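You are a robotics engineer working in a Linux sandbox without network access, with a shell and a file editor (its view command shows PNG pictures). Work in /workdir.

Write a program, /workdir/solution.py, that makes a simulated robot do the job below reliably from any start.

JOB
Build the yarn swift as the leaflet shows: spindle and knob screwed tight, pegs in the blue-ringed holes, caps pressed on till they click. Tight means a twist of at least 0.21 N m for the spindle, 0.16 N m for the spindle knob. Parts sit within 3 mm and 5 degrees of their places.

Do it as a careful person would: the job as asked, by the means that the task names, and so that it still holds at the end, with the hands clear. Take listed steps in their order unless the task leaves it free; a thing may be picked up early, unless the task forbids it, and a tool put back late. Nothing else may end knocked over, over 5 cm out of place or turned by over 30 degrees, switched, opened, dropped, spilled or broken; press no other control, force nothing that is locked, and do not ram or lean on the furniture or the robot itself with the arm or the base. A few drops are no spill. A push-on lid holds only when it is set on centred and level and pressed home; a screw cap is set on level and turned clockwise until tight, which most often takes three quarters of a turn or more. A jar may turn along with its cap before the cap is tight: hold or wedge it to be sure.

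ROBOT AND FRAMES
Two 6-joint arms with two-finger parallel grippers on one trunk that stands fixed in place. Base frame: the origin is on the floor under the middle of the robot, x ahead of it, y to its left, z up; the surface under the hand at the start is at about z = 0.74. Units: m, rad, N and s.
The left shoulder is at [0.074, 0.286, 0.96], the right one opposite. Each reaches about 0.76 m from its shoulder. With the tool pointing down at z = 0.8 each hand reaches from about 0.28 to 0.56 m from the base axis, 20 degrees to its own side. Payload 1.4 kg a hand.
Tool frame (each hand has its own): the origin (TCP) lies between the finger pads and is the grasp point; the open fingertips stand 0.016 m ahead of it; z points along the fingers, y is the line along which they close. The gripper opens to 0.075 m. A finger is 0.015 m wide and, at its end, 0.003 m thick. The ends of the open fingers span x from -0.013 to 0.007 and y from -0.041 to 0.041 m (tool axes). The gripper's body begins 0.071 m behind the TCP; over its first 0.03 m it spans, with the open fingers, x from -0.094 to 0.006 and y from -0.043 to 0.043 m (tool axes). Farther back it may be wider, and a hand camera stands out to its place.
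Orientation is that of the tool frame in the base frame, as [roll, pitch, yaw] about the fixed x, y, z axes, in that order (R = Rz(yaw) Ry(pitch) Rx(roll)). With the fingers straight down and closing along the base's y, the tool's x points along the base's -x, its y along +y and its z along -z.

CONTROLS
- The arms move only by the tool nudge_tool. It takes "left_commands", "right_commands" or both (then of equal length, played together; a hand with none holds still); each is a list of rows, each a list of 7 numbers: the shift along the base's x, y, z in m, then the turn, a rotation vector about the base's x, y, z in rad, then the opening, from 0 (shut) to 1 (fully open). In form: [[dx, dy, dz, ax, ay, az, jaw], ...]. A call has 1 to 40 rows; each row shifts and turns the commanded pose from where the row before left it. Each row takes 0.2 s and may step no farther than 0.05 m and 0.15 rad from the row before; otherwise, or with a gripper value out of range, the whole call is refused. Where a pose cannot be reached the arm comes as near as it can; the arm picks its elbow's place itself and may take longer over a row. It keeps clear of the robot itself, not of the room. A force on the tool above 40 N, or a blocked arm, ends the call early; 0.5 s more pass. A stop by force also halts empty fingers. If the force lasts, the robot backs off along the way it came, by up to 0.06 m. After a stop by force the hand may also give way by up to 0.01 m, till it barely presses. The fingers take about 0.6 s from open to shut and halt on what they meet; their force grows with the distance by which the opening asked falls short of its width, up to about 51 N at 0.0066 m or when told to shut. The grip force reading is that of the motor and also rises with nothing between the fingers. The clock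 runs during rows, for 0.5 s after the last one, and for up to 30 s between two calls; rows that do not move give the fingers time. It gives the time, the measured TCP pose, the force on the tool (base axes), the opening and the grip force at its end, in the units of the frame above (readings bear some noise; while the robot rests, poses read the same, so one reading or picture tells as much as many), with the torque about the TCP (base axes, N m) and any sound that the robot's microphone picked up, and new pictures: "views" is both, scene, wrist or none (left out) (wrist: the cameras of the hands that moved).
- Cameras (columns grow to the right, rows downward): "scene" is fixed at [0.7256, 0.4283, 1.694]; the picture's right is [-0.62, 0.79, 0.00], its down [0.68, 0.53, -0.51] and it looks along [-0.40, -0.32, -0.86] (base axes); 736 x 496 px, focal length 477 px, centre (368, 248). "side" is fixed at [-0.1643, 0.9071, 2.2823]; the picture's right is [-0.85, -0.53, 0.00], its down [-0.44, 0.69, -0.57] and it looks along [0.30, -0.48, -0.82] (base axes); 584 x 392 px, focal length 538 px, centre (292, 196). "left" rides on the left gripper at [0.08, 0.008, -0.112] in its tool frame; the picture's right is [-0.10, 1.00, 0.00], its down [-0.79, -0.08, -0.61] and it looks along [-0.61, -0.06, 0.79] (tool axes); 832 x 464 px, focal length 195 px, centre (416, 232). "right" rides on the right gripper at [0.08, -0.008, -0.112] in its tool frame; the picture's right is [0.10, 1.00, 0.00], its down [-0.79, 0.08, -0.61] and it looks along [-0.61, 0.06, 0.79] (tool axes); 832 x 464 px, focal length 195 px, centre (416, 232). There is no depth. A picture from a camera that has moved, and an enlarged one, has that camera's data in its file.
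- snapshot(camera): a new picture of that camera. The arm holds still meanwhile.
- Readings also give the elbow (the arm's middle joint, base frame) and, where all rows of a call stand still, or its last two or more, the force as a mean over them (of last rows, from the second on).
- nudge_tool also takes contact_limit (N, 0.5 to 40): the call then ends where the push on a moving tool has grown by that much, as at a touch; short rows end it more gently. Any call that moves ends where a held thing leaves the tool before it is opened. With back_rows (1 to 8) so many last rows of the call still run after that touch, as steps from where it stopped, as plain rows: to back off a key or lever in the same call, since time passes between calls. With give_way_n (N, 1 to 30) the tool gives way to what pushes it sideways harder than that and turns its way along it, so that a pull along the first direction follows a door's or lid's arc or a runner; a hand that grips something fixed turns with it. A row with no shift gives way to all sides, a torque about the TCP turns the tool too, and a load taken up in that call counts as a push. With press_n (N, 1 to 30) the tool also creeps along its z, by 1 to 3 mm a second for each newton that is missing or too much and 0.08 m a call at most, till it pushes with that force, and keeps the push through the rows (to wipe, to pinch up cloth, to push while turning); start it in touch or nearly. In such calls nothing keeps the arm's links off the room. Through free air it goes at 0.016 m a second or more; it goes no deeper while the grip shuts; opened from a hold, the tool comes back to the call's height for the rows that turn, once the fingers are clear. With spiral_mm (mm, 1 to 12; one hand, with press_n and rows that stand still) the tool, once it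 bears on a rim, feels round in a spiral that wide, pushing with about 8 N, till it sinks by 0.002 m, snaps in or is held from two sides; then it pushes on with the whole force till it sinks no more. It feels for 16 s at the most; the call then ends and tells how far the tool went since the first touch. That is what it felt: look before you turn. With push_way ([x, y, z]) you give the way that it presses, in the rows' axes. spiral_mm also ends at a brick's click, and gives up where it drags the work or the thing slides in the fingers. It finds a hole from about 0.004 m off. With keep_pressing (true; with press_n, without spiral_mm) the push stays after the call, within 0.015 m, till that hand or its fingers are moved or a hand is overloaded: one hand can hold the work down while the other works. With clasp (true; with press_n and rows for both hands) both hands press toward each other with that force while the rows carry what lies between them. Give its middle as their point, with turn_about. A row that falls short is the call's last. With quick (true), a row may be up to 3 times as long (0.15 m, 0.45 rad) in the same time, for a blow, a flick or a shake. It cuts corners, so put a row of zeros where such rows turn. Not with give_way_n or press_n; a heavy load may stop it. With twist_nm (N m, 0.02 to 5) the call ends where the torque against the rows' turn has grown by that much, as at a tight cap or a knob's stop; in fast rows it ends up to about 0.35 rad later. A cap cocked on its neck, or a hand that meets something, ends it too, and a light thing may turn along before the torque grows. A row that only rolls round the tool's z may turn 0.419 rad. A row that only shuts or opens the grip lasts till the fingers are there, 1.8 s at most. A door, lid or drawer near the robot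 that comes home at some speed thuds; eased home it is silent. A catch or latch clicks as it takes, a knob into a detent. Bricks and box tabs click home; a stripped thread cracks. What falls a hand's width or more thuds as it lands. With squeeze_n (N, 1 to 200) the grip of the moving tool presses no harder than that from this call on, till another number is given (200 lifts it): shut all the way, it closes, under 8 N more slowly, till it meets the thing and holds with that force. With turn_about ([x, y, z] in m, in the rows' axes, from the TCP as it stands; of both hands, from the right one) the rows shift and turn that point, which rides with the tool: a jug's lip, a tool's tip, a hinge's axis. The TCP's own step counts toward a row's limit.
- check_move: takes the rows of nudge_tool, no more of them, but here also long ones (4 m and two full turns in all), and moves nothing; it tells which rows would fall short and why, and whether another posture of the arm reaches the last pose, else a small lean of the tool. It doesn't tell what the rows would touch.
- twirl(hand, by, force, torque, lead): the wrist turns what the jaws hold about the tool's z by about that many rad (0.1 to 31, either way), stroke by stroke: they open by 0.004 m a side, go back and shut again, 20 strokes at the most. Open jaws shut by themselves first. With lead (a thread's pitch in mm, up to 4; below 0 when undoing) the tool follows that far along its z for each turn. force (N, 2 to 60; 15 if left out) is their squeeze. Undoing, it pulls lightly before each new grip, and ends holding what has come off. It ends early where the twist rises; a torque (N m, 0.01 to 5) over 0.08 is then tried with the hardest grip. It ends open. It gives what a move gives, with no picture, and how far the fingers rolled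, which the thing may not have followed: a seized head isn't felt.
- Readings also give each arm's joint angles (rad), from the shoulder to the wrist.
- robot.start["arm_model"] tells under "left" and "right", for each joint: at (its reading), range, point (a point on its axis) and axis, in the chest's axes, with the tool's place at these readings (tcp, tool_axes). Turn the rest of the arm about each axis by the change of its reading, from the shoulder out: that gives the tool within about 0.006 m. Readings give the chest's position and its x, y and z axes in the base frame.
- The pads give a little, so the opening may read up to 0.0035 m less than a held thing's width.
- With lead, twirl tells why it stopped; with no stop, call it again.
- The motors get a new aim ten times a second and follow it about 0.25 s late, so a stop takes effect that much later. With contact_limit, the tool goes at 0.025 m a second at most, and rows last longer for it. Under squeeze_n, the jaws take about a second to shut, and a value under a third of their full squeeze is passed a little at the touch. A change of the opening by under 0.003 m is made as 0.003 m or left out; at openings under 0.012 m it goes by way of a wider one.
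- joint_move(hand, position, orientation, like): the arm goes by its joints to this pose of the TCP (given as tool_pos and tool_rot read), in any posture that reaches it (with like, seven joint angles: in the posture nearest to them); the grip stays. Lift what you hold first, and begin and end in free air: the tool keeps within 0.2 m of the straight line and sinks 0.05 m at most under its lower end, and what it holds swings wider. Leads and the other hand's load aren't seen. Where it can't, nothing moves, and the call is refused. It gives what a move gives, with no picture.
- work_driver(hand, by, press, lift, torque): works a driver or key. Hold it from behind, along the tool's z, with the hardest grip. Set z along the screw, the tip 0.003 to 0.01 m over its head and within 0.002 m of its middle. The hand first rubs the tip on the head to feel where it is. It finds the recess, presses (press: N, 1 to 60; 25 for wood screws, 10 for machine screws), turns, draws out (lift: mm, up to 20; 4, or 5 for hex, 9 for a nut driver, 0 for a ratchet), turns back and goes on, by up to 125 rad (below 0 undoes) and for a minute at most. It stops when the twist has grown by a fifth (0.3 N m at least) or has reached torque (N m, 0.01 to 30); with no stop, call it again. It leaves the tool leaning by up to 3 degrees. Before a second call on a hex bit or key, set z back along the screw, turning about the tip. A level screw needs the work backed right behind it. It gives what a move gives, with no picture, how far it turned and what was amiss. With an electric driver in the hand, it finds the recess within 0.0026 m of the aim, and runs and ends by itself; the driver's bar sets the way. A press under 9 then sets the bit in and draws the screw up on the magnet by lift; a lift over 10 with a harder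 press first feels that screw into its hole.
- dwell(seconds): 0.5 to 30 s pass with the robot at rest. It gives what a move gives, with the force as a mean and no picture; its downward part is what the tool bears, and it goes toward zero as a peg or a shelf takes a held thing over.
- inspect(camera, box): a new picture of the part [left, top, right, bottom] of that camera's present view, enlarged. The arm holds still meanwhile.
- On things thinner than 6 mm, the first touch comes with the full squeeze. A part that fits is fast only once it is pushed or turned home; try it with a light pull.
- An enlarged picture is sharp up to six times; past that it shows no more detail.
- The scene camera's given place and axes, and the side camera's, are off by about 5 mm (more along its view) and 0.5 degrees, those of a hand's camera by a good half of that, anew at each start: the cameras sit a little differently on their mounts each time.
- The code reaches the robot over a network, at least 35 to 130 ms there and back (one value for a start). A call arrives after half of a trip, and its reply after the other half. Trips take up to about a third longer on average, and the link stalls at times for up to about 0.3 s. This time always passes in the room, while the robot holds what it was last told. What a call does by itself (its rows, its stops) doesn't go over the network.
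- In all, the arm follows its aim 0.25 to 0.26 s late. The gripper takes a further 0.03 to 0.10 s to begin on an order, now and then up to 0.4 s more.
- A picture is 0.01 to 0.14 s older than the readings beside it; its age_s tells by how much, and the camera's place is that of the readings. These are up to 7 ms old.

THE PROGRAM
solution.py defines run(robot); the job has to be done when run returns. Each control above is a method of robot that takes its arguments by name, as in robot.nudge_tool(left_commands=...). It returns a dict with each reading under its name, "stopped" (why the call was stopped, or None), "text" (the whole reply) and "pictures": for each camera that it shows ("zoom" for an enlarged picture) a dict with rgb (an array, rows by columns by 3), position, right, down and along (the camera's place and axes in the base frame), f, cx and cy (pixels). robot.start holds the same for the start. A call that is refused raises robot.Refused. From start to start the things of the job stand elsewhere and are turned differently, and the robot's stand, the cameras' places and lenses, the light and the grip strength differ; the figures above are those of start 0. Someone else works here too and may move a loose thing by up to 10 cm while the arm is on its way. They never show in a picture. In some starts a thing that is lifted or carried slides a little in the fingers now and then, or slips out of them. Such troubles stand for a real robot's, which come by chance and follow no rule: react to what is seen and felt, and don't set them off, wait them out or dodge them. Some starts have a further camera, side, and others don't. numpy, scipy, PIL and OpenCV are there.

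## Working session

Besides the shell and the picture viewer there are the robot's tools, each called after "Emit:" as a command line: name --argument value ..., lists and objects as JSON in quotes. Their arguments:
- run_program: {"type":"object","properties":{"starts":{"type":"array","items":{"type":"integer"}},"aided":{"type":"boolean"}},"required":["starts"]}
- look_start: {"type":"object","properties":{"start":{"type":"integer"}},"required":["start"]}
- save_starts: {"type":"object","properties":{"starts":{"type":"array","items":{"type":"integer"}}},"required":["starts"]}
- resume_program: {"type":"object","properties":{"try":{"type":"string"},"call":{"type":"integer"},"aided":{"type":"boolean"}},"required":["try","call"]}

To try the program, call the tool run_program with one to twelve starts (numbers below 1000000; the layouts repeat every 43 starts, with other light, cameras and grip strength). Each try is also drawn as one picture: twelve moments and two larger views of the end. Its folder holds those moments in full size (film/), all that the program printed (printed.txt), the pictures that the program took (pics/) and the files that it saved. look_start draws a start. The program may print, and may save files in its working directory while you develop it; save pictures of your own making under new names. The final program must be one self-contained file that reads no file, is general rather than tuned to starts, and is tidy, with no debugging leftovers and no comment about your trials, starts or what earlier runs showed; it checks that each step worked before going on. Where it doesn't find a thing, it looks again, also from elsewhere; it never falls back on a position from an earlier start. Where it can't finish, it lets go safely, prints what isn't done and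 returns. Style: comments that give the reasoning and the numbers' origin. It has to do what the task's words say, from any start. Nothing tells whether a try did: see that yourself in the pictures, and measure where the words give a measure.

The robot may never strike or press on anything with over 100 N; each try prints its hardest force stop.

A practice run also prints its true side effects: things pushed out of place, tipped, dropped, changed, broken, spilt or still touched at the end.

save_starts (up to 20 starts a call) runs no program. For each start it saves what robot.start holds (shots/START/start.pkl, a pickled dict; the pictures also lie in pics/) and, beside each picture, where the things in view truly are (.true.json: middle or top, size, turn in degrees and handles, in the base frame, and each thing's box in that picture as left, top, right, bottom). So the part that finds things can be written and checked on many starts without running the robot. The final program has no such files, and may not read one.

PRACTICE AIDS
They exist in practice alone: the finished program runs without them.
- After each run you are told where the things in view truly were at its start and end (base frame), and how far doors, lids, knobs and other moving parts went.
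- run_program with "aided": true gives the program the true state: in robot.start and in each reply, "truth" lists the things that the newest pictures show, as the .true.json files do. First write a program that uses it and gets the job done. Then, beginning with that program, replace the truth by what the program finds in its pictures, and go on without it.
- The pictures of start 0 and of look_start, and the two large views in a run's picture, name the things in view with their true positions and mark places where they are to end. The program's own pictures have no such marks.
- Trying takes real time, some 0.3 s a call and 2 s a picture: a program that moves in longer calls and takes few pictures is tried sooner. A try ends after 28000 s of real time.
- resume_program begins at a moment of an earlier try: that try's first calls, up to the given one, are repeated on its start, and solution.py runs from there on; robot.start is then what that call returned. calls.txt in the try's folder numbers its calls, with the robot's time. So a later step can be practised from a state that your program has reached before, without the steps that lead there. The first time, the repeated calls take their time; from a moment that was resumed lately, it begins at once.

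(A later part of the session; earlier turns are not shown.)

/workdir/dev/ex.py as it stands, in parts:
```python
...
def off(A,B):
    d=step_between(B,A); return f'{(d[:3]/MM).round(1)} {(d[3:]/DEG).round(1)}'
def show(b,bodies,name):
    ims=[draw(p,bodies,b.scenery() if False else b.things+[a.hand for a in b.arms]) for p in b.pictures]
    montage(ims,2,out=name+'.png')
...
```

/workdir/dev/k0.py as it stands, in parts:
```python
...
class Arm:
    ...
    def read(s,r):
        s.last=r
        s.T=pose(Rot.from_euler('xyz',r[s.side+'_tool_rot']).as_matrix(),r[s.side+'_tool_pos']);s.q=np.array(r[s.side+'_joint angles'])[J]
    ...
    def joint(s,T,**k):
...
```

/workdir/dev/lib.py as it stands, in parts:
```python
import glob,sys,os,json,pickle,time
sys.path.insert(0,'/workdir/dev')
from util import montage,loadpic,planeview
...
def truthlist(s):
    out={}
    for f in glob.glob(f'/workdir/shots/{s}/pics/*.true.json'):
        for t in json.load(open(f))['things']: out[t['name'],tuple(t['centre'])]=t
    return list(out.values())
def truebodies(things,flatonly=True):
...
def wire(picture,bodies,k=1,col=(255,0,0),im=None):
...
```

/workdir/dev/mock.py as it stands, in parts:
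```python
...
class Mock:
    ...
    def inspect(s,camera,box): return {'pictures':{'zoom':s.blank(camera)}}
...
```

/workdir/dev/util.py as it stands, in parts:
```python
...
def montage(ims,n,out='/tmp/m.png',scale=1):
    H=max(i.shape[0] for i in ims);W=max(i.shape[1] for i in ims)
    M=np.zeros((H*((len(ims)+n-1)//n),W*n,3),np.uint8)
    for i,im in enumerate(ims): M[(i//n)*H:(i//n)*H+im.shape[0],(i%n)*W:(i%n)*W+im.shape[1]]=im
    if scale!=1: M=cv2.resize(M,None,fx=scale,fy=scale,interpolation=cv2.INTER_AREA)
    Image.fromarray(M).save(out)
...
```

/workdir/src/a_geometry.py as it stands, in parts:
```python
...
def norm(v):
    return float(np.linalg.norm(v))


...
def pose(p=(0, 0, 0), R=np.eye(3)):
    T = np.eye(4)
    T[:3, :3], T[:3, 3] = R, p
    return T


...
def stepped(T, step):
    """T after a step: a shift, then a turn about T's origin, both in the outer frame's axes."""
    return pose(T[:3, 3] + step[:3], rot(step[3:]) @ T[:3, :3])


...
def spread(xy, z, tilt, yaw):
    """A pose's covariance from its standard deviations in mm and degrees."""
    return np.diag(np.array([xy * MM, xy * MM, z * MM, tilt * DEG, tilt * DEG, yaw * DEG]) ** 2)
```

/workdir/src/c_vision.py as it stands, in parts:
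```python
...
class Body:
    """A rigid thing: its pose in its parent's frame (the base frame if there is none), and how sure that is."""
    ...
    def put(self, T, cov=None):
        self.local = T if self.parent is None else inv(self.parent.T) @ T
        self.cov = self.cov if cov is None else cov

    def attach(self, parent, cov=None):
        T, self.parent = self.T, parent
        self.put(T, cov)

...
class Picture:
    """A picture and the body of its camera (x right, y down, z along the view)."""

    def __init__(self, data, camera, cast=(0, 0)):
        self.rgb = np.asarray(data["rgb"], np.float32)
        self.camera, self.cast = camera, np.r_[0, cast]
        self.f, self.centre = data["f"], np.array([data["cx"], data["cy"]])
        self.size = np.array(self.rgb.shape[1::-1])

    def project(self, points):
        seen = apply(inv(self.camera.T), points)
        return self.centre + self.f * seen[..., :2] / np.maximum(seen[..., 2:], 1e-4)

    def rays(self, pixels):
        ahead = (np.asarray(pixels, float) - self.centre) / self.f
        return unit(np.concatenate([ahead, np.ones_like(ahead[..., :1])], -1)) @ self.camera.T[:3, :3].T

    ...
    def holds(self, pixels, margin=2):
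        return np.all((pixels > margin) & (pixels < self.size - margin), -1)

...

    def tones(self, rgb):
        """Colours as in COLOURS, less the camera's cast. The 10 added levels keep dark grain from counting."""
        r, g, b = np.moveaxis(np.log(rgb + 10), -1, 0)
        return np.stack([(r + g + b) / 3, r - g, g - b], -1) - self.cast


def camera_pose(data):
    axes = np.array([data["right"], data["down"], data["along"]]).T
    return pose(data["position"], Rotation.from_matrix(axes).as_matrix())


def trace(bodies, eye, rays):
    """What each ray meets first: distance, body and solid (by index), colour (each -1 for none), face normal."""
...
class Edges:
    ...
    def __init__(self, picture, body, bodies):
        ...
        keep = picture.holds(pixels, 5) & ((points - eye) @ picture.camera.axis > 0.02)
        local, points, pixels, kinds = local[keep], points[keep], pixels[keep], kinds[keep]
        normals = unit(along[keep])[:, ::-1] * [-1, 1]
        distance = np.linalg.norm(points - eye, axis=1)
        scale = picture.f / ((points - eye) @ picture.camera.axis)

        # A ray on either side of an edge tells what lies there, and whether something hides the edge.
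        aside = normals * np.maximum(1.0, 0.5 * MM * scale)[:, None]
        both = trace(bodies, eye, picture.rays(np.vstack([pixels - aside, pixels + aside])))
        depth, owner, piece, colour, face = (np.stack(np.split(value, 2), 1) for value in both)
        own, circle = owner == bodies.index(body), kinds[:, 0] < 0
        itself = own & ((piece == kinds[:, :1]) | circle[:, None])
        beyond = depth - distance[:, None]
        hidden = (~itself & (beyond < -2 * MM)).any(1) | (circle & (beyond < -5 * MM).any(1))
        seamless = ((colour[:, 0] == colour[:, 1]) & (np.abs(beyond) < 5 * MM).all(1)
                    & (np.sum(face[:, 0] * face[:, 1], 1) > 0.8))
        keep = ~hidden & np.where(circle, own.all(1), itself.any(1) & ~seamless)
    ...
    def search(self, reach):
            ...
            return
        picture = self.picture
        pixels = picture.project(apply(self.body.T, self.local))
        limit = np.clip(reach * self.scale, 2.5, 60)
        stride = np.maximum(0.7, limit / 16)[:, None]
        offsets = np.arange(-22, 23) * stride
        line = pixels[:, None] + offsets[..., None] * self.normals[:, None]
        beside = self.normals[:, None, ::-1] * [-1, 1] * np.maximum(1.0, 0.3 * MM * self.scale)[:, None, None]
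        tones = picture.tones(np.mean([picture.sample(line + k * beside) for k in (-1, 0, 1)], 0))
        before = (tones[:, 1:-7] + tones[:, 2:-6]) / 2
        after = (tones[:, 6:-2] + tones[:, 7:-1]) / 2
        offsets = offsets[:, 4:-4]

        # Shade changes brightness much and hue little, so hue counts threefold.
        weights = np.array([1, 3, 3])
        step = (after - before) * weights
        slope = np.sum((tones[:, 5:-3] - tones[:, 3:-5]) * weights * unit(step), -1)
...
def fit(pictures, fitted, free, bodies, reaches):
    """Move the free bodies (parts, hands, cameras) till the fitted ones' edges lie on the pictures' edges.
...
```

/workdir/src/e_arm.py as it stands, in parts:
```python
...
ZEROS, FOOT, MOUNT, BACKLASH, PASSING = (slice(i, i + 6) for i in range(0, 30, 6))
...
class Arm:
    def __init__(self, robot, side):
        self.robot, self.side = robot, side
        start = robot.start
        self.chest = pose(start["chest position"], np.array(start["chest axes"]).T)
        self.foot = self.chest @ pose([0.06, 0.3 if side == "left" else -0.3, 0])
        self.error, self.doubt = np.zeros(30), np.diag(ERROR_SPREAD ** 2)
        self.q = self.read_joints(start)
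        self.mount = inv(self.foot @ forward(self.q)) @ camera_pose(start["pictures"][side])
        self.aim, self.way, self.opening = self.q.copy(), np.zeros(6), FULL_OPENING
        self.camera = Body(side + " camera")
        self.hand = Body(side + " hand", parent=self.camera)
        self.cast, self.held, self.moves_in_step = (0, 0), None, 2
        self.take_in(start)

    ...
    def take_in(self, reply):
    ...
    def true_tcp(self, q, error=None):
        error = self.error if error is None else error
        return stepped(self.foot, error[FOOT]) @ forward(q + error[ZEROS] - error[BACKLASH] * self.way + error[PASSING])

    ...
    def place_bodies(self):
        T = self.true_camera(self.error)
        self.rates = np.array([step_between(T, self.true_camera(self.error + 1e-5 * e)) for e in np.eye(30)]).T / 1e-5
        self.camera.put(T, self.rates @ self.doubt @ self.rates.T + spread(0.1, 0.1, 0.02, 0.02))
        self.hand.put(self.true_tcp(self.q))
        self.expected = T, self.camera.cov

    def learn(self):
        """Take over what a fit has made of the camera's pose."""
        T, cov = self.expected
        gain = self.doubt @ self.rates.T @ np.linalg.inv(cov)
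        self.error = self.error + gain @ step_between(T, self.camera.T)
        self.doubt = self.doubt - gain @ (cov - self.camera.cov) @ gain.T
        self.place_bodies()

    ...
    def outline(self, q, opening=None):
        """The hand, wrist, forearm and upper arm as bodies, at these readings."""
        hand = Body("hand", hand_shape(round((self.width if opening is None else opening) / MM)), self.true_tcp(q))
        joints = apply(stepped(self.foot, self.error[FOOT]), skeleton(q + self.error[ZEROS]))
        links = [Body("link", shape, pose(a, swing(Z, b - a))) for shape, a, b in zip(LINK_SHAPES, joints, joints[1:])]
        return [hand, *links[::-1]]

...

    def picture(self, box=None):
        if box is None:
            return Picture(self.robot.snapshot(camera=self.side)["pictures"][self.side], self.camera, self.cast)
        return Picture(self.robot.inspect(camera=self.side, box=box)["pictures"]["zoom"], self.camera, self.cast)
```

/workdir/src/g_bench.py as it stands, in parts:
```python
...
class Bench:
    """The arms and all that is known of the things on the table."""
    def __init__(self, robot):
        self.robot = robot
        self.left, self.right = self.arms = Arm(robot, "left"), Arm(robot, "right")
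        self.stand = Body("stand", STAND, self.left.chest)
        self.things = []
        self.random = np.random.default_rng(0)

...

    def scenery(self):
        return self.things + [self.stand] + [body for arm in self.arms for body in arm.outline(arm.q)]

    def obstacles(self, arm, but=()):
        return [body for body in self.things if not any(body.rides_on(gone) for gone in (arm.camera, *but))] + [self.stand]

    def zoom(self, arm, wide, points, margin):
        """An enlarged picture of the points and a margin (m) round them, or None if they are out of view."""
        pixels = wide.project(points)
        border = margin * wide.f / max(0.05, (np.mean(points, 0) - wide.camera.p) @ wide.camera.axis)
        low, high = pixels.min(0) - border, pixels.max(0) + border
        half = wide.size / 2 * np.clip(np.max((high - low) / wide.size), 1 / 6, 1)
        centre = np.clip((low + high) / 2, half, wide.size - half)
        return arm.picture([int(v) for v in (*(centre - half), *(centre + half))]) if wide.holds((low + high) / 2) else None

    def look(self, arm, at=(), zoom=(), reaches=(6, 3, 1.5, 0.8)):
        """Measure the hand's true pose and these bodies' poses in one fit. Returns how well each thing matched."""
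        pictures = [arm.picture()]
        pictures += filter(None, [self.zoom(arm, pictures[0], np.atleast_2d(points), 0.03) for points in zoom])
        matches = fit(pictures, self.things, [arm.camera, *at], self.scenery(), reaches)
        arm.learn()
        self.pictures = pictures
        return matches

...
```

Emit:
run_program --starts '[1,4,5,6,8,9,10,11,14,16]' --aided true

```text
start 1: the program ran to its end; ended at 47 s after 21 calls; force stops 0; side effects: none; picture: runs/012_start1/film.png
truly, at the start (base frame, m): pale swift foot middle [0.515, 0.04, 0.759], turned -90.0 degrees; dark swift foot middle [0.52, 0.375, 0.768], turned 0.0 degrees; nylon bush middle [0.372, -0.186, 0.752], turned 0.0 degrees; pale swift arm middle [0.52, 0.447, 0.766], turned 0.0 degrees; dark swift arm middle [0.52, 0.303, 0.766], turned 0.0 degrees; skein peg middle [0.59, -0.22, 0.808], turned -90.0 degrees; skein peg middle [0.59, -0.27, 0.808], turned -90.0 degrees; skein peg middle [0.59, -0.32, 0.808], turned -90.0 degrees; skein peg middle [0.59, -0.37, 0.808], turned -90.0 degrees; spindle middle [0.444, -0.422, 0.752], turned 100.0 degrees; spindle knob middle [0.375, -0.443, 0.751], turned -171.0 degrees; peg cap middle [0.465, -0.278, 0.758], turned 30.0 degrees; peg cap middle [0.538, -0.284, 0.758], turned -61.0 degrees; peg cap middle [0.543, -0.406, 0.755], turned 133.0 degrees; peg cap middle [0.397, -0.271, 0.758], turned -2.0 degrees; peg rack middle [0.48, -0.295, 0.752], turned -90.0 degrees
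truly, at the end (base frame, m): pale swift foot middle [0.515, 0.04, 0.759], turned -90.0 degrees; dark swift foot middle [0.52, 0.375, 0.768], turned 0.0 degrees; nylon bush middle [0.372, -0.186, 0.752], turned 0.0 degrees; pale swift arm middle [0.52, 0.447, 0.766], turned 0.0 degrees; dark swift arm middle [0.52, 0.303, 0.766], turned 0.0 degrees; skein peg middle [0.59, -0.22, 0.808], turned -90.0 degrees; skein peg middle [0.59, -0.27, 0.808], turned -90.0 degrees; skein peg middle [0.59, -0.32, 0.808], turned -90.0 degrees; skein peg middle [0.59, -0.37, 0.808], turned -90.0 degrees; spindle middle [0.444, -0.422, 0.752], turned 100.0 degrees; spindle knob middle [0.375, -0.443, 0.751], turned -171.0 degrees; peg cap middle [0.465, -0.278, 0.758], turned 30.0 degrees; peg cap middle [0.538, -0.284, 0.758], turned -61.0 degrees; peg cap middle [0.543, -0.406, 0.755], turned 133.0 degrees; peg cap middle [0.397, -0.271, 0.758], turned -2.0 degrees; bar rest middle [0.52, 0.375, 0.748], turned -90.0 degrees

start 4: the program ran to its end; ended at 46 s after 21 calls; force stops 0; side effects: none; picture: runs/012_start4/film.png
truly, at the start (base frame, m): pale swift foot middle [0.435, -0.015, 0.759], turned 176.0 degrees; dark swift foot middle [0.47, 0.275, 0.768], turned 0.0 degrees; nylon bush middle [0.325, -0.29, 0.753], turned -5.0 degrees; pale swift arm middle [0.47, 0.347, 0.766], turned 0.0 degrees; dark swift arm middle [0.47, 0.203, 0.766], turned 0.0 degrees; skein peg middle [0.54, -0.32, 0.808], turned -90.0 degrees; skein peg middle [0.54, -0.37, 0.808], turned -90.0 degrees; skein peg middle [0.54, -0.42, 0.808], turned -90.0 degrees; skein peg middle [0.54, -0.47, 0.808], turned -90.0 degrees; spindle middle [0.362, -0.525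, 0.752], turned -155.0 degrees; spindle knob middle [0.311, -0.46, 0.759], turned 89.0 degrees; peg cap middle [0.47, -0.325, 0.758], turned -90.0 degrees; peg cap middle [0.344, -0.367, 0.758], turned 174.0 degrees; peg cap middle [0.512, -0.521, 0.75], turned 130.0 degrees; peg cap middle [0.443, -0.413, 0.758], turned 55.0 degrees; bar rest middle [0.47, 0.275, 0.748], turned -90.0 degrees
truly, at the end (base frame, m): pale swift foot middle [0.435, -0.015, 0.759], turned 176.0 degrees; dark swift foot middle [0.47, 0.275, 0.768], turned 0.0 degrees; nylon bush middle [0.325, -0.29, 0.753], turned -5.0 degrees; pale swift arm middle [0.47, 0.347, 0.766], turned 0.0 degrees; dark swift arm middle [0.47, 0.203, 0.766], turned 0.0 degrees; skein peg middle [0.54, -0.32, 0.808], turned -90.0 degrees; skein peg middle [0.54, -0.37, 0.808], turned -90.0 degrees; skein peg middle [0.54, -0.42, 0.808], turned -90.0 degrees; skein peg middle [0.54, -0.47, 0.808], turned -90.0 degrees; spindle middle [0.362, -0.525, 0.752], turned -155.0 degrees; spindle knob middle [0.311, -0.46, 0.759], turned 89.0 degrees; peg cap middle [0.47, -0.325, 0.758], turned -90.0 degrees; peg cap middle [0.344, -0.367, 0.758], turned 174.0 degrees; peg cap middle [0.512, -0.521, 0.75], turned 130.0 degrees; peg cap middle [0.443, -0.413, 0.758], turned 55.0 degrees; peg rack middle [0.43, -0.395, 0.752], turned -90.0 degrees

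start 5: the program ran to its end; ended at 47 s after 21 calls; force stops 0; side effects: none; picture: runs/012_start5/film.png
truly, at the start (base frame, m): pale swift foot middle [0.465, 0.09, 0.759], turned -90.0 degrees; dark swift foot middle [0.514, 0.436, 0.768], turned -176.0 degrees; nylon bush middle [0.335, -0.19, 0.754], turned -90.0 degrees; pale swift arm middle [0.47, 0.497, 0.766], turned 0.0 degrees; dark swift arm middle [0.47, 0.353, 0.766], turned 0.0 degrees; skein peg middle [0.54, -0.17, 0.808], turned -90.0 degrees; skein peg middle [0.54, -0.22, 0.808], turned -90.0 degrees; skein peg middle [0.54, -0.27, 0.808], turned -90.0 degrees; skein peg middle [0.54, -0.32, 0.808], turned -90.0 degrees; spindle middle [0.308, -0.261, 0.76], turned -18.0 degrees; spindle knob middle [0.341, -0.39, 0.751], turned 64.0 degrees; peg cap middle [0.47, -0.175, 0.758], turned -90.0 degrees; peg cap middle [0.47, -0.24, 0.758], turned -90.0 degrees; peg cap middle [0.601, -0.286, 0.75], turned -178.0 degrees; peg cap middle [0.405, -0.215, 0.758], turned -90.0 degrees; peg rack middle [0.43, -0.245, 0.752], turned -90.0 degrees
truly, at the end (base frame, m): pale swift foot middle [0.465, 0.09, 0.759], turned -90.0 degrees; dark swift foot middle [0.514, 0.436, 0.768], turned -176.0 degrees; nylon bush middle [0.335, -0.19, 0.754], turned -90.0 degrees; pale swift arm middle [0.47, 0.497, 0.766], turned 0.0 degrees; dark swift arm middle [0.47, 0.353, 0.766], turned 0.0 degrees; skein peg middle [0.54, -0.17, 0.808], turned -90.0 degrees; skein peg middle [0.54, -0.22, 0.808], turned -90.0 degrees; skein peg middle [0.54, -0.27, 0.808], turned -90.0 degrees; skein peg middle [0.54, -0.32, 0.808], turned -90.0 degrees; spindle middle [0.308, -0.261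, 0.76], turned -18.0 degrees; spindle knob middle [0.341, -0.39, 0.751], turned 64.0 degrees; peg cap middle [0.47, -0.175, 0.758], turned -90.0 degrees; peg cap middle [0.47, -0.24, 0.758], turned -90.0 degrees; peg cap middle [0.601, -0.286, 0.75], turned -178.0 degrees; peg cap middle [0.405, -0.215, 0.758], turned -90.0 degrees; bar rest middle [0.47, 0.425, 0.748], turned -90.0 degrees

start 6: the program ran to its end; ended at 45 s after 21 calls; force stops 0; side effects: none; picture: runs/012_start6/film.png
truly, at the start (base frame, m): pale swift foot middle [0.415, 0.04, 0.759], turned -90.0 degrees; dark swift foot middle [0.42, 0.375, 0.768], turned 0.0 degrees; nylon bush middle [0.246, -0.267, 0.754], turned -72.0 degrees; pale swift arm middle [0.452, 0.504, 0.757], turned 4.0 degrees; dark swift arm middle [0.42, 0.303, 0.766], turned 0.0 degrees; skein peg middle [0.49, -0.22, 0.808], turned -90.0 degrees; skein peg middle [0.49, -0.27, 0.808], turned -90.0 degrees; skein peg middle [0.49, -0.32, 0.808], turned -90.0 degrees; skein peg middle [0.49, -0.37, 0.808], turned -90.0 degrees; spindle middle [0.295, -0.386, 0.76], turned 19.0 degrees; spindle knob middle [0.373, -0.426, 0.751], turned 64.0 degrees; peg cap middle [0.42, -0.225, 0.758], turned -90.0 degrees; peg cap middle [0.42, -0.29, 0.758], turned -90.0 degrees; peg cap middle [0.521, -0.419, 0.75], turned -116.0 degrees; peg cap middle [0.342, -0.288, 0.758], turned -88.0 degrees; bar rest middle [0.42, 0.375, 0.748], turned -90.0 degrees
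truly, at the end (base frame, m): pale swift foot middle [0.415, 0.04, 0.759], turned -90.0 degrees; dark swift foot middle [0.42, 0.375, 0.768], turned 0.0 degrees; nylon bush middle [0.246, -0.267, 0.754], turned -72.0 degrees; pale swift arm middle [0.452, 0.504, 0.757], turned 4.0 degrees; dark swift arm middle [0.42, 0.303, 0.766], turned 0.0 degrees; skein peg middle [0.49, -0.22, 0.808], turned -90.0 degrees; skein peg middle [0.49, -0.27, 0.808], turned -90.0 degrees; skein peg middle [0.49, -0.32, 0.808], turned -90.0 degrees; skein peg middle [0.49, -0.37, 0.808], turned -90.0 degrees; spindle middle [0.295, -0.386, 0.76], turned 19.0 degrees; spindle knob middle [0.373, -0.426, 0.751], turned 64.0 degrees; peg cap middle [0.42, -0.225, 0.758], turned -90.0 degrees; peg cap middle [0.42, -0.29, 0.758], turned -90.0 degrees; peg cap middle [0.521, -0.419, 0.75], turned -116.0 degrees; peg cap middle [0.342, -0.288, 0.758], turned -88.0 degrees; bar rest middle [0.42, 0.375, 0.748], turned -90.0 degrees

start 8: the program ran to its end; ended at 44 s after 21 calls; force stops 0; side effects: none; picture: runs/012_start8/film.png
truly, at the start (base frame, m): pale swift foot middle [0.351, 0.142, 0.759], turned 8.0 degrees; dark swift foot middle [0.37, 0.475, 0.768], turned 0.0 degrees; nylon bush middle [0.211, -0.177, 0.754], turned 162.0 degrees; pale swift arm middle [0.425, 0.621, 0.759], turned -154.0 degrees; dark swift arm middle [0.37, 0.403, 0.766], turned 0.0 degrees; skein peg middle [0.44, -0.12, 0.808], turned -90.0 degrees; skein peg middle [0.44, -0.17, 0.808], turned -90.0 degrees; skein peg middle [0.44, -0.22, 0.808], turned -90.0 degrees; skein peg middle [0.44, -0.27, 0.808], turned -90.0 degrees; spindle middle [0.339, -0.277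, 0.759], turned -48.0 degrees; spindle knob middle [0.221, -0.304, 0.755], turned 31.0 degrees; peg cap middle [0.37, -0.125, 0.758], turned -90.0 degrees; peg cap middle [0.481, -0.19, 0.754], turned 80.0 degrees; peg cap middle [0.362, -0.334, 0.75], turned -48.0 degrees; peg cap middle [0.324, -0.179, 0.758], turned 163.0 degrees; bar rest middle [0.37, 0.475, 0.748], turned -90.0 degrees
truly, at the end (base frame, m): pale swift foot middle [0.351, 0.142, 0.759], turned 8.0 degrees; dark swift foot middle [0.37, 0.475, 0.768], turned 0.0 degrees; nylon bush middle [0.211, -0.177, 0.754], turned 162.0 degrees; pale swift arm middle [0.425, 0.621, 0.759], turned -154.0 degrees; dark swift arm middle [0.37, 0.403, 0.766], turned 0.0 degrees; skein peg middle [0.44, -0.12, 0.808], turned -90.0 degrees; skein peg middle [0.44, -0.17, 0.808], turned -90.0 degrees; skein peg middle [0.44, -0.22, 0.808], turned -90.0 degrees; skein peg middle [0.44, -0.27, 0.808], turned -90.0 degrees; spindle middle [0.339, -0.277, 0.759], turned -48.0 degrees; spindle knob middle [0.221, -0.304, 0.755], turned 31.0 degrees; peg cap middle [0.37, -0.125, 0.758], turned -90.0 degrees; peg cap middle [0.481, -0.19, 0.754], turned 80.0 degrees; peg cap middle [0.362, -0.334, 0.75], turned -48.0 degrees; peg cap middle [0.324, -0.179, 0.758], turned 163.0 degrees; bar rest middle [0.37, 0.475, 0.748], turned -90.0 degrees

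start 9: the program ran to its end; ended at 45 s after 21 calls; force stops 0; side effects: none; picture: runs/012_start9/film.png
truly, at the start (base frame, m): pale swift foot middle [0.415, 0.04, 0.759], turned -90.0 degrees; dark swift foot middle [0.42, 0.375, 0.768], turned 0.0 degrees; nylon bush middle [0.269, -0.239, 0.754], turned -52.0 degrees; pale swift arm middle [0.504, 0.489, 0.759], turned -1.0 degrees; dark swift arm middle [0.42, 0.303, 0.766], turned 0.0 degrees; skein peg middle [0.49, -0.22, 0.808], turned -90.0 degrees; skein peg middle [0.49, -0.27, 0.808], turned -90.0 degrees; skein peg middle [0.49, -0.32, 0.808], turned -90.0 degrees; skein peg middle [0.49, -0.37, 0.808], turned -90.0 degrees; spindle middle [0.237, -0.398, 0.757], turned -155.0 degrees; spindle knob middle [0.257, -0.322, 0.759], turned -57.0 degrees; peg cap middle [0.42, -0.225, 0.758], turned -90.0 degrees; peg cap middle [0.42, -0.29, 0.758], turned -90.0 degrees; peg cap middle [0.562, -0.31, 0.75], turned 134.0 degrees; peg cap middle [0.358, -0.285, 0.758], turned 28.0 degrees; peg rack middle [0.38, -0.295, 0.752], turned -90.0 degrees
truly, at the end (base frame, m): pale swift foot middle [0.415, 0.04, 0.759], turned -90.0 degrees; dark swift foot middle [0.42, 0.375, 0.768], turned 0.0 degrees; nylon bush middle [0.269, -0.239, 0.754], turned -52.0 degrees; pale swift arm middle [0.504, 0.489, 0.759], turned -1.0 degrees; dark swift arm middle [0.42, 0.303, 0.766], turned 0.0 degrees; skein peg middle [0.49, -0.22, 0.808], turned -90.0 degrees; skein peg middle [0.49, -0.27, 0.808], turned -90.0 degrees; skein peg middle [0.49, -0.32, 0.808], turned -90.0 degrees; skein peg middle [0.49, -0.37, 0.808], turned -90.0 degrees; spindle middle [0.237, -0.398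, 0.757], turned -155.0 degrees; spindle knob middle [0.257, -0.322, 0.759], turned -57.0 degrees; peg cap middle [0.42, -0.225, 0.758], turned -90.0 degrees; peg cap middle [0.42, -0.29, 0.758], turned -90.0 degrees; peg cap middle [0.562, -0.31, 0.75], turned 134.0 degrees; peg cap middle [0.358, -0.285, 0.758], turned 28.0 degrees; bar rest middle [0.42, 0.375, 0.748], turned -90.0 degrees

start 10: the program ran to its end; ended at 46 s after 21 calls; force stops 0; side effects: none; picture: runs/012_start10/film.png
truly, at the start (base frame, m): pale swift foot middle [0.336, 0.037, 0.759], turned -172.0 degrees; dark swift foot middle [0.37, 0.375, 0.768], turned 0.0 degrees; nylon bush middle [0.198, -0.271, 0.754], turned 2.0 degrees; pale swift arm middle [0.37, 0.447, 0.766], turned 0.0 degrees; dark swift arm middle [0.37, 0.303, 0.766], turned 0.0 degrees; skein peg middle [0.44, -0.22, 0.808], turned -90.0 degrees; skein peg middle [0.44, -0.27, 0.808], turned -90.0 degrees; skein peg middle [0.44, -0.32, 0.808], turned -90.0 degrees; skein peg middle [0.44, -0.37, 0.808], turned -90.0 degrees; spindle middle [0.31, -0.355, 0.779], turned -90.0 degrees; spindle knob middle [0.229, -0.404, 0.755], turned -64.0 degrees; peg cap middle [0.37, -0.225, 0.758], turned -90.0 degrees; peg cap middle [0.384, -0.285, 0.758], turned -171.0 degrees; peg cap middle [0.514, -0.361, 0.75], turned -40.0 degrees; peg cap middle [0.305, -0.265, 0.758], turned -90.0 degrees; peg rack middle [0.33, -0.295, 0.752], turned -90.0 degrees
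truly, at the end (base frame, m): pale swift foot middle [0.336, 0.037, 0.759], turned -172.0 degrees; dark swift foot middle [0.37, 0.375, 0.768], turned 0.0 degrees; nylon bush middle [0.198, -0.271, 0.754], turned 2.0 degrees; pale swift arm middle [0.37, 0.447, 0.766], turned 0.0 degrees; dark swift arm middle [0.37, 0.303, 0.766], turned 0.0 degrees; skein peg middle [0.44, -0.22, 0.808], turned -90.0 degrees; skein peg middle [0.44, -0.27, 0.808], turned -90.0 degrees; skein peg middle [0.44, -0.32, 0.808], turned -90.0 degrees; skein peg middle [0.44, -0.37, 0.808], turned -90.0 degrees; spindle middle [0.31, -0.355, 0.779], turned -90.0 degrees; spindle knob middle [0.229, -0.404, 0.755], turned -64.0 degrees; peg cap middle [0.37, -0.225, 0.758], turned -90.0 degrees; peg cap middle [0.384, -0.285, 0.758], turned -171.0 degrees; peg cap middle [0.514, -0.361, 0.75], turned -40.0 degrees; peg cap middle [0.305, -0.265, 0.758], turned -90.0 degrees; bar rest middle [0.37, 0.375, 0.748], turned -90.0 degrees

start 11: the program ran to its end; ended at 47 s after 21 calls; force stops 0; side effects: none; picture: runs/012_start11/film.png
truly, at the start (base frame, m): pale swift foot middle [0.465, 0.09, 0.759], turned -90.0 degrees; dark swift foot middle [0.47, 0.425, 0.768], turned 0.0 degrees; nylon bush middle [0.308, -0.167, 0.754], turned 118.0 degrees; pale swift arm middle [0.47, 0.497, 0.766], turned 0.0 degrees; dark swift arm middle [0.47, 0.353, 0.766], turned 0.0 degrees; skein peg middle [0.54, -0.17, 0.808], turned -90.0 degrees; skein peg middle [0.54, -0.22, 0.808], turned -90.0 degrees; skein peg middle [0.54, -0.27, 0.808], turned -90.0 degrees; skein peg middle [0.54, -0.32, 0.808], turned -90.0 degrees; spindle middle [0.409, -0.376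, 0.753], turned 13.0 degrees; spindle knob middle [0.314, -0.284, 0.759], turned -116.0 degrees; peg cap middle [0.47, -0.175, 0.758], turned -90.0 degrees; peg cap middle [0.47, -0.24, 0.758], turned -90.0 degrees; peg cap middle [0.486, -0.325, 0.758], turned 65.0 degrees; peg cap middle [0.405, -0.215, 0.758], turned -90.0 degrees; peg rack middle [0.43, -0.245, 0.752], turned -90.0 degrees
truly, at the end (base frame, m): pale swift foot middle [0.465, 0.09, 0.759], turned -90.0 degrees; dark swift foot middle [0.47, 0.425, 0.768], turned 0.0 degrees; nylon bush middle [0.308, -0.167, 0.754], turned 118.0 degrees; pale swift arm middle [0.47, 0.497, 0.766], turned 0.0 degrees; dark swift arm middle [0.47, 0.353, 0.766], turned 0.0 degrees; skein peg middle [0.54, -0.17, 0.808], turned -90.0 degrees; skein peg middle [0.54, -0.22, 0.808], turned -90.0 degrees; skein peg middle [0.54, -0.27, 0.808], turned -90.0 degrees; skein peg middle [0.54, -0.32, 0.808], turned -90.0 degrees; spindle middle [0.409, -0.376, 0.753], turned 13.0 degrees; spindle knob middle [0.314, -0.284, 0.759], turned -116.0 degrees; peg cap middle [0.47, -0.175, 0.758], turned -90.0 degrees; peg cap middle [0.47, -0.24, 0.758], turned -90.0 degrees; peg cap middle [0.486, -0.325, 0.758], turned 65.0 degrees; peg cap middle [0.405, -0.215, 0.758], turned -90.0 degrees; bar rest middle [0.47, 0.425, 0.748], turned -90.0 degrees

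start 14: the program ran to its end; ended at 47 s after 21 calls; force stops 0; side effects: none; picture: runs/012_start14/film.png
truly, at the start (base frame, m): pale swift foot middle [0.415, -0.06, 0.759], turned -90.0 degrees; dark swift foot middle [0.42, 0.275, 0.768], turned 0.0 degrees; nylon bush middle [0.266, -0.376, 0.754], turned -106.0 degrees; pale swift arm middle [0.445, 0.368, 0.766], turned -178.0 degrees; dark swift arm middle [0.42, 0.203, 0.766], turned 0.0 degrees; skein peg middle [0.49, -0.32, 0.808], turned -90.0 degrees; skein peg middle [0.49, -0.37, 0.808], turned -90.0 degrees; skein peg middle [0.49, -0.42, 0.808], turned -90.0 degrees; skein peg middle [0.49, -0.47, 0.808], turned -90.0 degrees; spindle middle [0.341, -0.555, 0.752], turned -124.0 degrees; spindle knob middle [0.246, -0.457, 0.759], turned -159.0 degrees; peg cap middle [0.42, -0.325, 0.758], turned -90.0 degrees; peg cap middle [0.42, -0.39, 0.758], turned -90.0 degrees; peg cap middle [0.48, -0.542, 0.75], turned -78.0 degrees; peg cap middle [0.366, -0.392, 0.758], turned -43.0 degrees; peg rack middle [0.38, -0.395, 0.752], turned -90.0 degrees
truly, at the end (base frame, m): pale swift foot middle [0.415, -0.06, 0.759], turned -90.0 degrees; dark swift foot middle [0.42, 0.275, 0.768], turned 0.0 degrees; nylon bush middle [0.266, -0.376, 0.754], turned -106.0 degrees; pale swift arm middle [0.445, 0.368, 0.766], turned -178.0 degrees; dark swift arm middle [0.42, 0.203, 0.766], turned 0.0 degrees; skein peg middle [0.49, -0.32, 0.808], turned -90.0 degrees; skein peg middle [0.49, -0.37, 0.808], turned -90.0 degrees; skein peg middle [0.49, -0.42, 0.808], turned -90.0 degrees; skein peg middle [0.49, -0.47, 0.808], turned -90.0 degrees; spindle middle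 [0.341, -0.555, 0.752], turned -124.0 degrees; spindle knob middle [0.246, -0.457, 0.759], turned -159.0 degrees; peg cap middle [0.42, -0.325, 0.758], turned -90.0 degrees; peg cap middle [0.42, -0.39, 0.758], turned -90.0 degrees; peg cap middle [0.48, -0.542, 0.75], turned -78.0 degrees; peg cap middle [0.366, -0.392, 0.758], turned -43.0 degrees; peg rack middle [0.38, -0.395, 0.752], turned -90.0 degrees

start 16: the program ran to its end; ended at 45 s after 21 calls; force stops 0; side effects: none; picture: runs/012_start16/film.png
truly, at the start (base frame, m): pale swift foot middle [0.465, 0.04, 0.759], turned -90.0 degrees; dark swift foot middle [0.47, 0.375, 0.768], turned 0.0 degrees; nylon bush middle [0.338, -0.265, 0.754], turned 173.0 degrees; pale swift arm middle [0.47, 0.447, 0.766], turned 0.0 degrees; dark swift arm middle [0.47, 0.303, 0.766], turned 0.0 degrees; skein peg middle [0.54, -0.22, 0.808], turned -90.0 degrees; skein peg middle [0.54, -0.27, 0.808], turned -90.0 degrees; skein peg middle [0.54, -0.32, 0.808], turned -90.0 degrees; skein peg middle [0.54, -0.37, 0.808], turned -90.0 degrees; spindle middle [0.287, -0.357, 0.757], turned 167.0 degrees; spindle knob middle [0.407, -0.445, 0.751], turned 142.0 degrees; peg cap middle [0.47, -0.225, 0.758], turned -90.0 degrees; peg cap middle [0.468, -0.275, 0.758], turned -99.0 degrees; peg cap middle [0.614, -0.382, 0.75], turned -44.0 degrees; peg cap middle [0.326, -0.197, 0.758], turned -112.0 degrees; bar rest middle [0.47, 0.375, 0.748], turned -90.0 degrees
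truly, at the end (base frame, m): pale swift foot middle [0.465, 0.04, 0.759], turned -90.0 degrees; dark swift foot middle [0.47, 0.375, 0.768], turned 0.0 degrees; nylon bush middle [0.338, -0.265, 0.754], turned 173.0 degrees; pale swift arm middle [0.47, 0.447, 0.766], turned 0.0 degrees; dark swift arm middle [0.47, 0.303, 0.766], turned 0.0 degrees; skein peg middle [0.54, -0.22, 0.808], turned -90.0 degrees; skein peg middle [0.54, -0.27, 0.808], turned -90.0 degrees; skein peg middle [0.54, -0.32, 0.808], turned -90.0 degrees; skein peg middle [0.54, -0.37, 0.808], turned -90.0 degrees; spindle middle [0.287, -0.357, 0.757], turned 167.0 degrees; spindle knob middle [0.407, -0.445, 0.751], turned 142.0 degrees; peg cap middle [0.47, -0.225, 0.758], turned -90.0 degrees; peg cap middle [0.468, -0.275, 0.758], turned -99.0 degrees; peg cap middle [0.614, -0.382, 0.75], turned -44.0 degrees; peg cap middle [0.326, -0.197, 0.758], turned -112.0 degrees; bar rest middle [0.47, 0.375, 0.748], turned -90.0 degrees
```

```bash
cd /workdir
python3 - <<'EOF'
s=open('src/c_vision.py').read()
s=s.replace('''    """A picture and the body of its camera (x right, y down, z along the view)."""

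    def __init__(self, data, camera, cast=(0, 0)):
        self.rgb = np.asarray(data["rgb"], np.float32)
        self.camera, self.cast = camera, np.r_[0, cast]
''','''    """A picture, the body of its camera (x right, y down, z along the view) and the robot's bodies in its way."""

    def __init__(self, data, camera, robot):
        self.rgb = np.asarray(data["rgb"], np.float32)
        self.camera, self.robot = camera, robot
''')
s=s.replace('''    def project(self, points):
        seen''','''    def keep(self):
        """Part the picture from its camera, so that it stays good when the hand moves on."""
        old = self.camera
        self.camera = Body("still", T=old.T, cov=old.cov)
        self.robot = [Body(body.name, body.shape, body.local, body.parent and self.camera) for body in self.robot]
        return self

    def project(self, points):
        seen''')
s=s.replace('''    def tones(self, rgb):
        """Colours as in COLOURS, less the camera's cast. The 10 added levels keep dark grain from counting."""
        r, g, b = np.moveaxis(np.log(rgb + 10), -1, 0)
        return np.stack([(r + g + b) / 3, r - g, g - b], -1) - self.cast

''','''
def tones_of(rgb):
    """Colours as in COLOURS. The 10 added levels keep dark grain from counting."""
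    r, g, b = np.moveaxis(np.log(rgb + 10), -1, 0)
    return np.stack([(r + g + b) / 3, r - g, g - b], -1)

''')
s=s.replace("picture.tones(","tones_of(")
s=s.replace("both = trace(bodies, eye,","both = trace(bodies + picture.robot, eye,")
open('src/c_vision.py','w').write(s)

s=open('src/e_arm.py').read()
s=s[:s.index('\n    def picture(self')]
s=s.replace("self.cast, self.held, self.moves_in_step = (0, 0), None, 2","self.held, self.moves_in_step = None, 2")
s=s.replace('''        self.error, self.doubt = np.zeros(30)''','''        self.mirror = np.ones(6) if side == "left" else np.array([-1, 1, 1, 1, -1, -1])
        self.error, self.doubt = np.zeros(30)''')
open('src/e_arm.py','w').write(s)

s=open('src/g_bench.py').read()
s=s.replace('''    def scenery(self):
        return self.things + [self.stand] + [body for arm in self.arms for body in arm.outline(arm.q)]

''','''    def picture(self, name, box=None):
        """A new picture from a hand's camera or a fixed one, whole or of an enlarged part."""
        if box is None:
            data = self.robot.snapshot(camera=name)["pictures"][name]
        else:
            data = self.robot.inspect(camera=name, box=box)["pictures"]["zoom"]
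        robot = [self.stand]
        for arm in self.arms:
            robot += arm.outline(arm.q)[:3] if arm.side == name else arm.outline(arm.q)
            if arm.side == name:
                robot[-3].attach(arm.camera)
        return Picture(data, self.cameras[name], robot)

''')
s=s.replace('''        self.things = []
''','''        self.cameras = {name: Body(name, T=camera_pose(data), cov=spread(6, 6, 0.6, 0.6))
                        for name, data in robot.start["pictures"].items()} | {arm.side: arm.camera for arm in self.arms}
        self.things = []
''')
s=s.replace("def zoom(self, arm, wide, points, margin)","def zoom(self, name, wide, points, margin)").replace("return arm.picture([int","return self.picture(name, [int")
s=s.replace("pictures = [arm.picture()]","pictures = [self.picture(arm.side)]").replace("self.zoom(arm, pictures[0]","self.zoom(arm.side, pictures[0]").replace("self.scenery(), reaches","self.things, reaches")
open('src/g_bench.py','w').write(s)
EOF
cat > src/f_search.py <<'EOF'


# ---------------------------------------------------------------- finding things anywhere in a picture

TABLE_TOP = 0.74


class Evidence:
    """For each pixel and colour: how much better that colour suits the pixel than what is known to lie there.

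    Beyond the known things nothing counts, unless the cost of being unexplained there is given.
    """

    def __init__(self, picture, things, beyond=None):
        self.picture = picture
        size = picture.size // 2
        tones = tones_of(cv2.resize(picture.rgb[:size[1] * 2, :size[0] * 2], size, interpolation=cv2.INTER_AREA))
        pixels = np.stack(np.meshgrid(*map(np.arange, size)), -1).reshape(-1, 2) * 2 + 1
        depth, owner, _, known, _ = trace(things + picture.robot, picture.camera.p, picture.rays(pixels))
        depth, owner, known = (value.reshape(size[::-1]) for value in (depth, owner, known))

        # Exposure and colour cast differ from picture to picture; the mat and the grey plates tell them.
        leeway = np.c_[np.full(len(PALETTE), 0.22), 0.045 + 0.25 * np.abs(PALETTE[:, 1:])]
        presumed = np.where(owner < 0, COLOUR["mat"], known)
        offset = tones - PALETTE[presumed]
        plain = np.isin(presumed, [COLOUR["mat"], COLOUR["grey"]]) & (np.abs(offset / leeway[presumed])[..., 1:] < 1.5).all(-1)
        tones -= np.median(offset[plain], 0) if plain.sum() > 50 else np.median(offset[..., 0]) * X
        cost = np.stack([np.log1p(np.sum(((tones - colour) / room) ** 2, -1) / 3) for colour, room in zip(PALETTE, leeway)], -1)
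        standing = np.where(owner < 0, beyond or 0, np.take_along_axis(cost, known[..., None], -1)[..., 0].clip(max=2))
        self.gain = np.clip(standing[..., None] - cost, -1, 1).astype(np.float32)
        self.depth = np.where((owner >= len(things)) | ((owner < 0) & (beyond is None)), 0, depth)

    def at(self, points, colours):
        """The gain at these points, and whether they would be seen."""
        pixels = self.picture.project(points)
        column, row = np.moveaxis((pixels.clip(0, self.picture.size - 2) / 2).astype(int), -1, 0)
        seen = self.picture.holds(pixels, 0) & (
            np.linalg.norm(points - self.picture.camera.p, axis=-1) < self.depth[row, column] + 0.004)
        return self.gain[row, column, colours] * seen, seen


def support(views, points, colours):
    """How well the views bear out these colours at each row of points: 1 at best, less where little is seen."""
    gain, seen = np.sum([np.mean(view.at(points, colours), -1) for view in views], 0)
    return gain / (seen + 0.3)


def likely_poses(views, shape, turns, floors, count, random):
    """Distinct poses in which the shape, turned in one of these ways and on one of these floors, suits the views."""
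    points, colours = shape.filling
    points = points - shape.middle
    step = np.clip(np.sort(shape.high - shape.low)[1] / 3, 0.006, 0.06)
    grid = np.stack(np.meshgrid(np.arange(0.1, 1.0, step), np.arange(-0.8, 0.8, step)), -1).reshape(-1, 2)
    heights = -((shape.corners - shape.middle) @ turns.transpose(0, 2, 1))[..., 2].min(1)

    # Only places near the shape's main colour are worth trying in every turn.
    places = np.vstack([np.c_[grid, np.full(len(grid), floor)] for floor in floors])
    around = random.normal(0, shape.radius / 5, (12, 3)) * [1, 1, 0] + Z * heights.mean()
    promise = np.sum([view.at(places[:, None] + around, np.bincount(colours).argmax())[0].clip(0).sum(1) for view in views], 0)
    places = places[np.argsort(-promise)[:max(300, 600000 // (len(turns) * len(points)))]]
    middles = np.vstack([places + Z * height for height in heights])
    scores = np.concatenate([support(views, places[:, None] + Z * height + points @ turn.T, colours)
                             for turn, height in zip(turns, heights)])
    poses = []
    while len(poses) < count and scores.max() > 0:
        middle, turn = middles[scores.argmax()], turns[scores.argmax() // len(places)]
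        scores[np.linalg.norm(middles - middle, axis=1) < max(2 * step, shape.radius / 3)] = 0
        for size in (1, 0.6, 0.3):
            tries = middle + random.normal(0, step * size * 0.6, (60, 3)) * [1, 1, 0]
            spins = Rotation.from_rotvec(random.normal(0, size * 0.05 * (len(turns) > 1), (60, 1)) * Z).as_matrix() @ turn
            score = support(views, tries[:, None] + points @ spins.transpose(0, 2, 1), colours)
            top = np.argsort(-score)[:6]
            middle, turn = tries[top].mean(0), Rotation.from_matrix(spins[top]).mean().as_matrix()
        poses.append((score[top].mean(), pose(middle - turn @ shape.middle, turn)))
    return poses


def yaws(first, last, step):
    return np.array([rot(Z * a * DEG) for a in np.arange(first, last + 0.1, step)])
EOF
cat > src/h_survey.py <<'EOF'


# ---------------------------------------------------------------- the survey

# Readings of the left arm (the right one mirrors them): folded out of the way, and four views that
# cover its half of the table from 0.2 m above the pegs and turn every joint.
PARKED = np.array([1.0, -0.25, 2.0, 1.25, 0, 0])
VIEWS = np.array([[0.0, -0.25, 1.85, 1.2, 0, 0], [0.15, 0.3, 1.45, 1.2, 0.3, 1.5],
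                  [-0.2, 0.25, 1.55, 1.25, -0.3, -1.5], [-0.8, 0.0, 1.75, 0.9, 0, 0.6]])


def find_table(bench):
    picture = bench.picture("scene")
    poses = likely_poses([Evidence(picture, [], beyond=1.2)], TABLE, yaws(0, 0, 1), [TABLE_TOP - 0.02], 1, bench.random)
    table = Body("table", TABLE, poses[0][1], cov=spread(40, 0.3, 0.02, 1))
    print(fit([picture], [table], [table, picture.camera], [table], (50, 30, 15, 8, 4, 2))[table])
    return table


def calibrate(bench, arm):
    stills = []
    for view in VIEWS:
        bench.travel(arm, view * arm.mirror)
        picture = bench.picture(arm.side)
        m = fit([picture], bench.things, [arm.camera], bench.things, (80, 50, 30, 15, 8, 4, 2) if not stills else (30, 15, 8, 4, 2))
        print(arm.side, np.round(m[bench.things[0]], 2), off(arm.camera.T, arm.expected[0]), end=' | ')
        arm.learn()
        stills.append((arm.q, picture.keep()))
    for q, picture in stills:
        picture.camera.put(arm.true_tcp(q) @ stepped(arm.mount, arm.error[MOUNT]), spread(1.5, 1.5, 0.3, 0.3))
    return [picture for _, picture in stills]
EOF
cat > dev/replay.py <<'EOF'
from ex import *
import lib; lib.off=off
class Replay:
    def __init__(s,n):
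        s.log=pickle.load(open(f'/workdir/runs/012_start{n}/log.pkl','rb')); s.start=s.log['start']; s.i=-1
    def snapshot(s,camera): return {'pictures':{camera:s.log['scene'] if camera=='scene' else s.log['views'][s.i][2]}}
def replay_bench(n):
    r=Replay(n); b=Bench(r)
    def travel(arm,q):
        if norm(q-PARKED*arm.mirror)<.01: arm.q=q.copy(); arm.place_bodies()
        else: r.i+=1; arm.take_in(r.log['views'][r.i][1])
    b.travel=travel
    for a in b.arms: travel(a,PARKED*a.mirror)
    return b
STARTS=[1,4,5,6,8,9,10,11,14,16]
EOF
cat > /tmp/t.py <<'EOF'
import sys; sys.path.insert(0,'/workdir/dev')
from replay import *
ims=[]
for s in STARTS:
    b=replay_bench(s); TB={t.name:t for t in truebodies(truthlist(s))}
    t=find_table(b); b.things.append(t); print(s,(t.p-TB['bar rest'].p)*1000,off(b.cameras['scene'].T,camera_pose(b.robot.start['pictures']['scene'])))
    P=[]
    for a in b.arms: P+=calibrate(b,a); b.travel(a,PARKED*a.mirror); print()
    ims+=[wire(p,[t]) for p in P[::4]]
    if s==5: break
montage(ims,3,scale=.6)
EOF
python3 /tmp/t.py
```

```text
(np.float64(0.9707602339181286), 171)
1 [ 149.34 -339.38   -0.  ] [-0.1 -0.6  0.5] [-0.2 -0.3  0.1]Traceback (most recent call last):
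  File "/tmp/t.py", line 8, in <module>
    for a in b.arms: P+=calibrate(b,a); b.travel(a,PARKED*a.mirror); print()
                        ~~~~~~~~~^^^^^
  File "/workdir/dev/ex.py", line 16, in calibrate
    T=pose([.33+dx,b.centre[1]+sg*dy,.96],rot(Z*yaw)@rot(Y*g)@rot(X*x)@DOWN)
                   ^^^^^^^^
AttributeError: 'Bench' object has no attribute 'centre'
```

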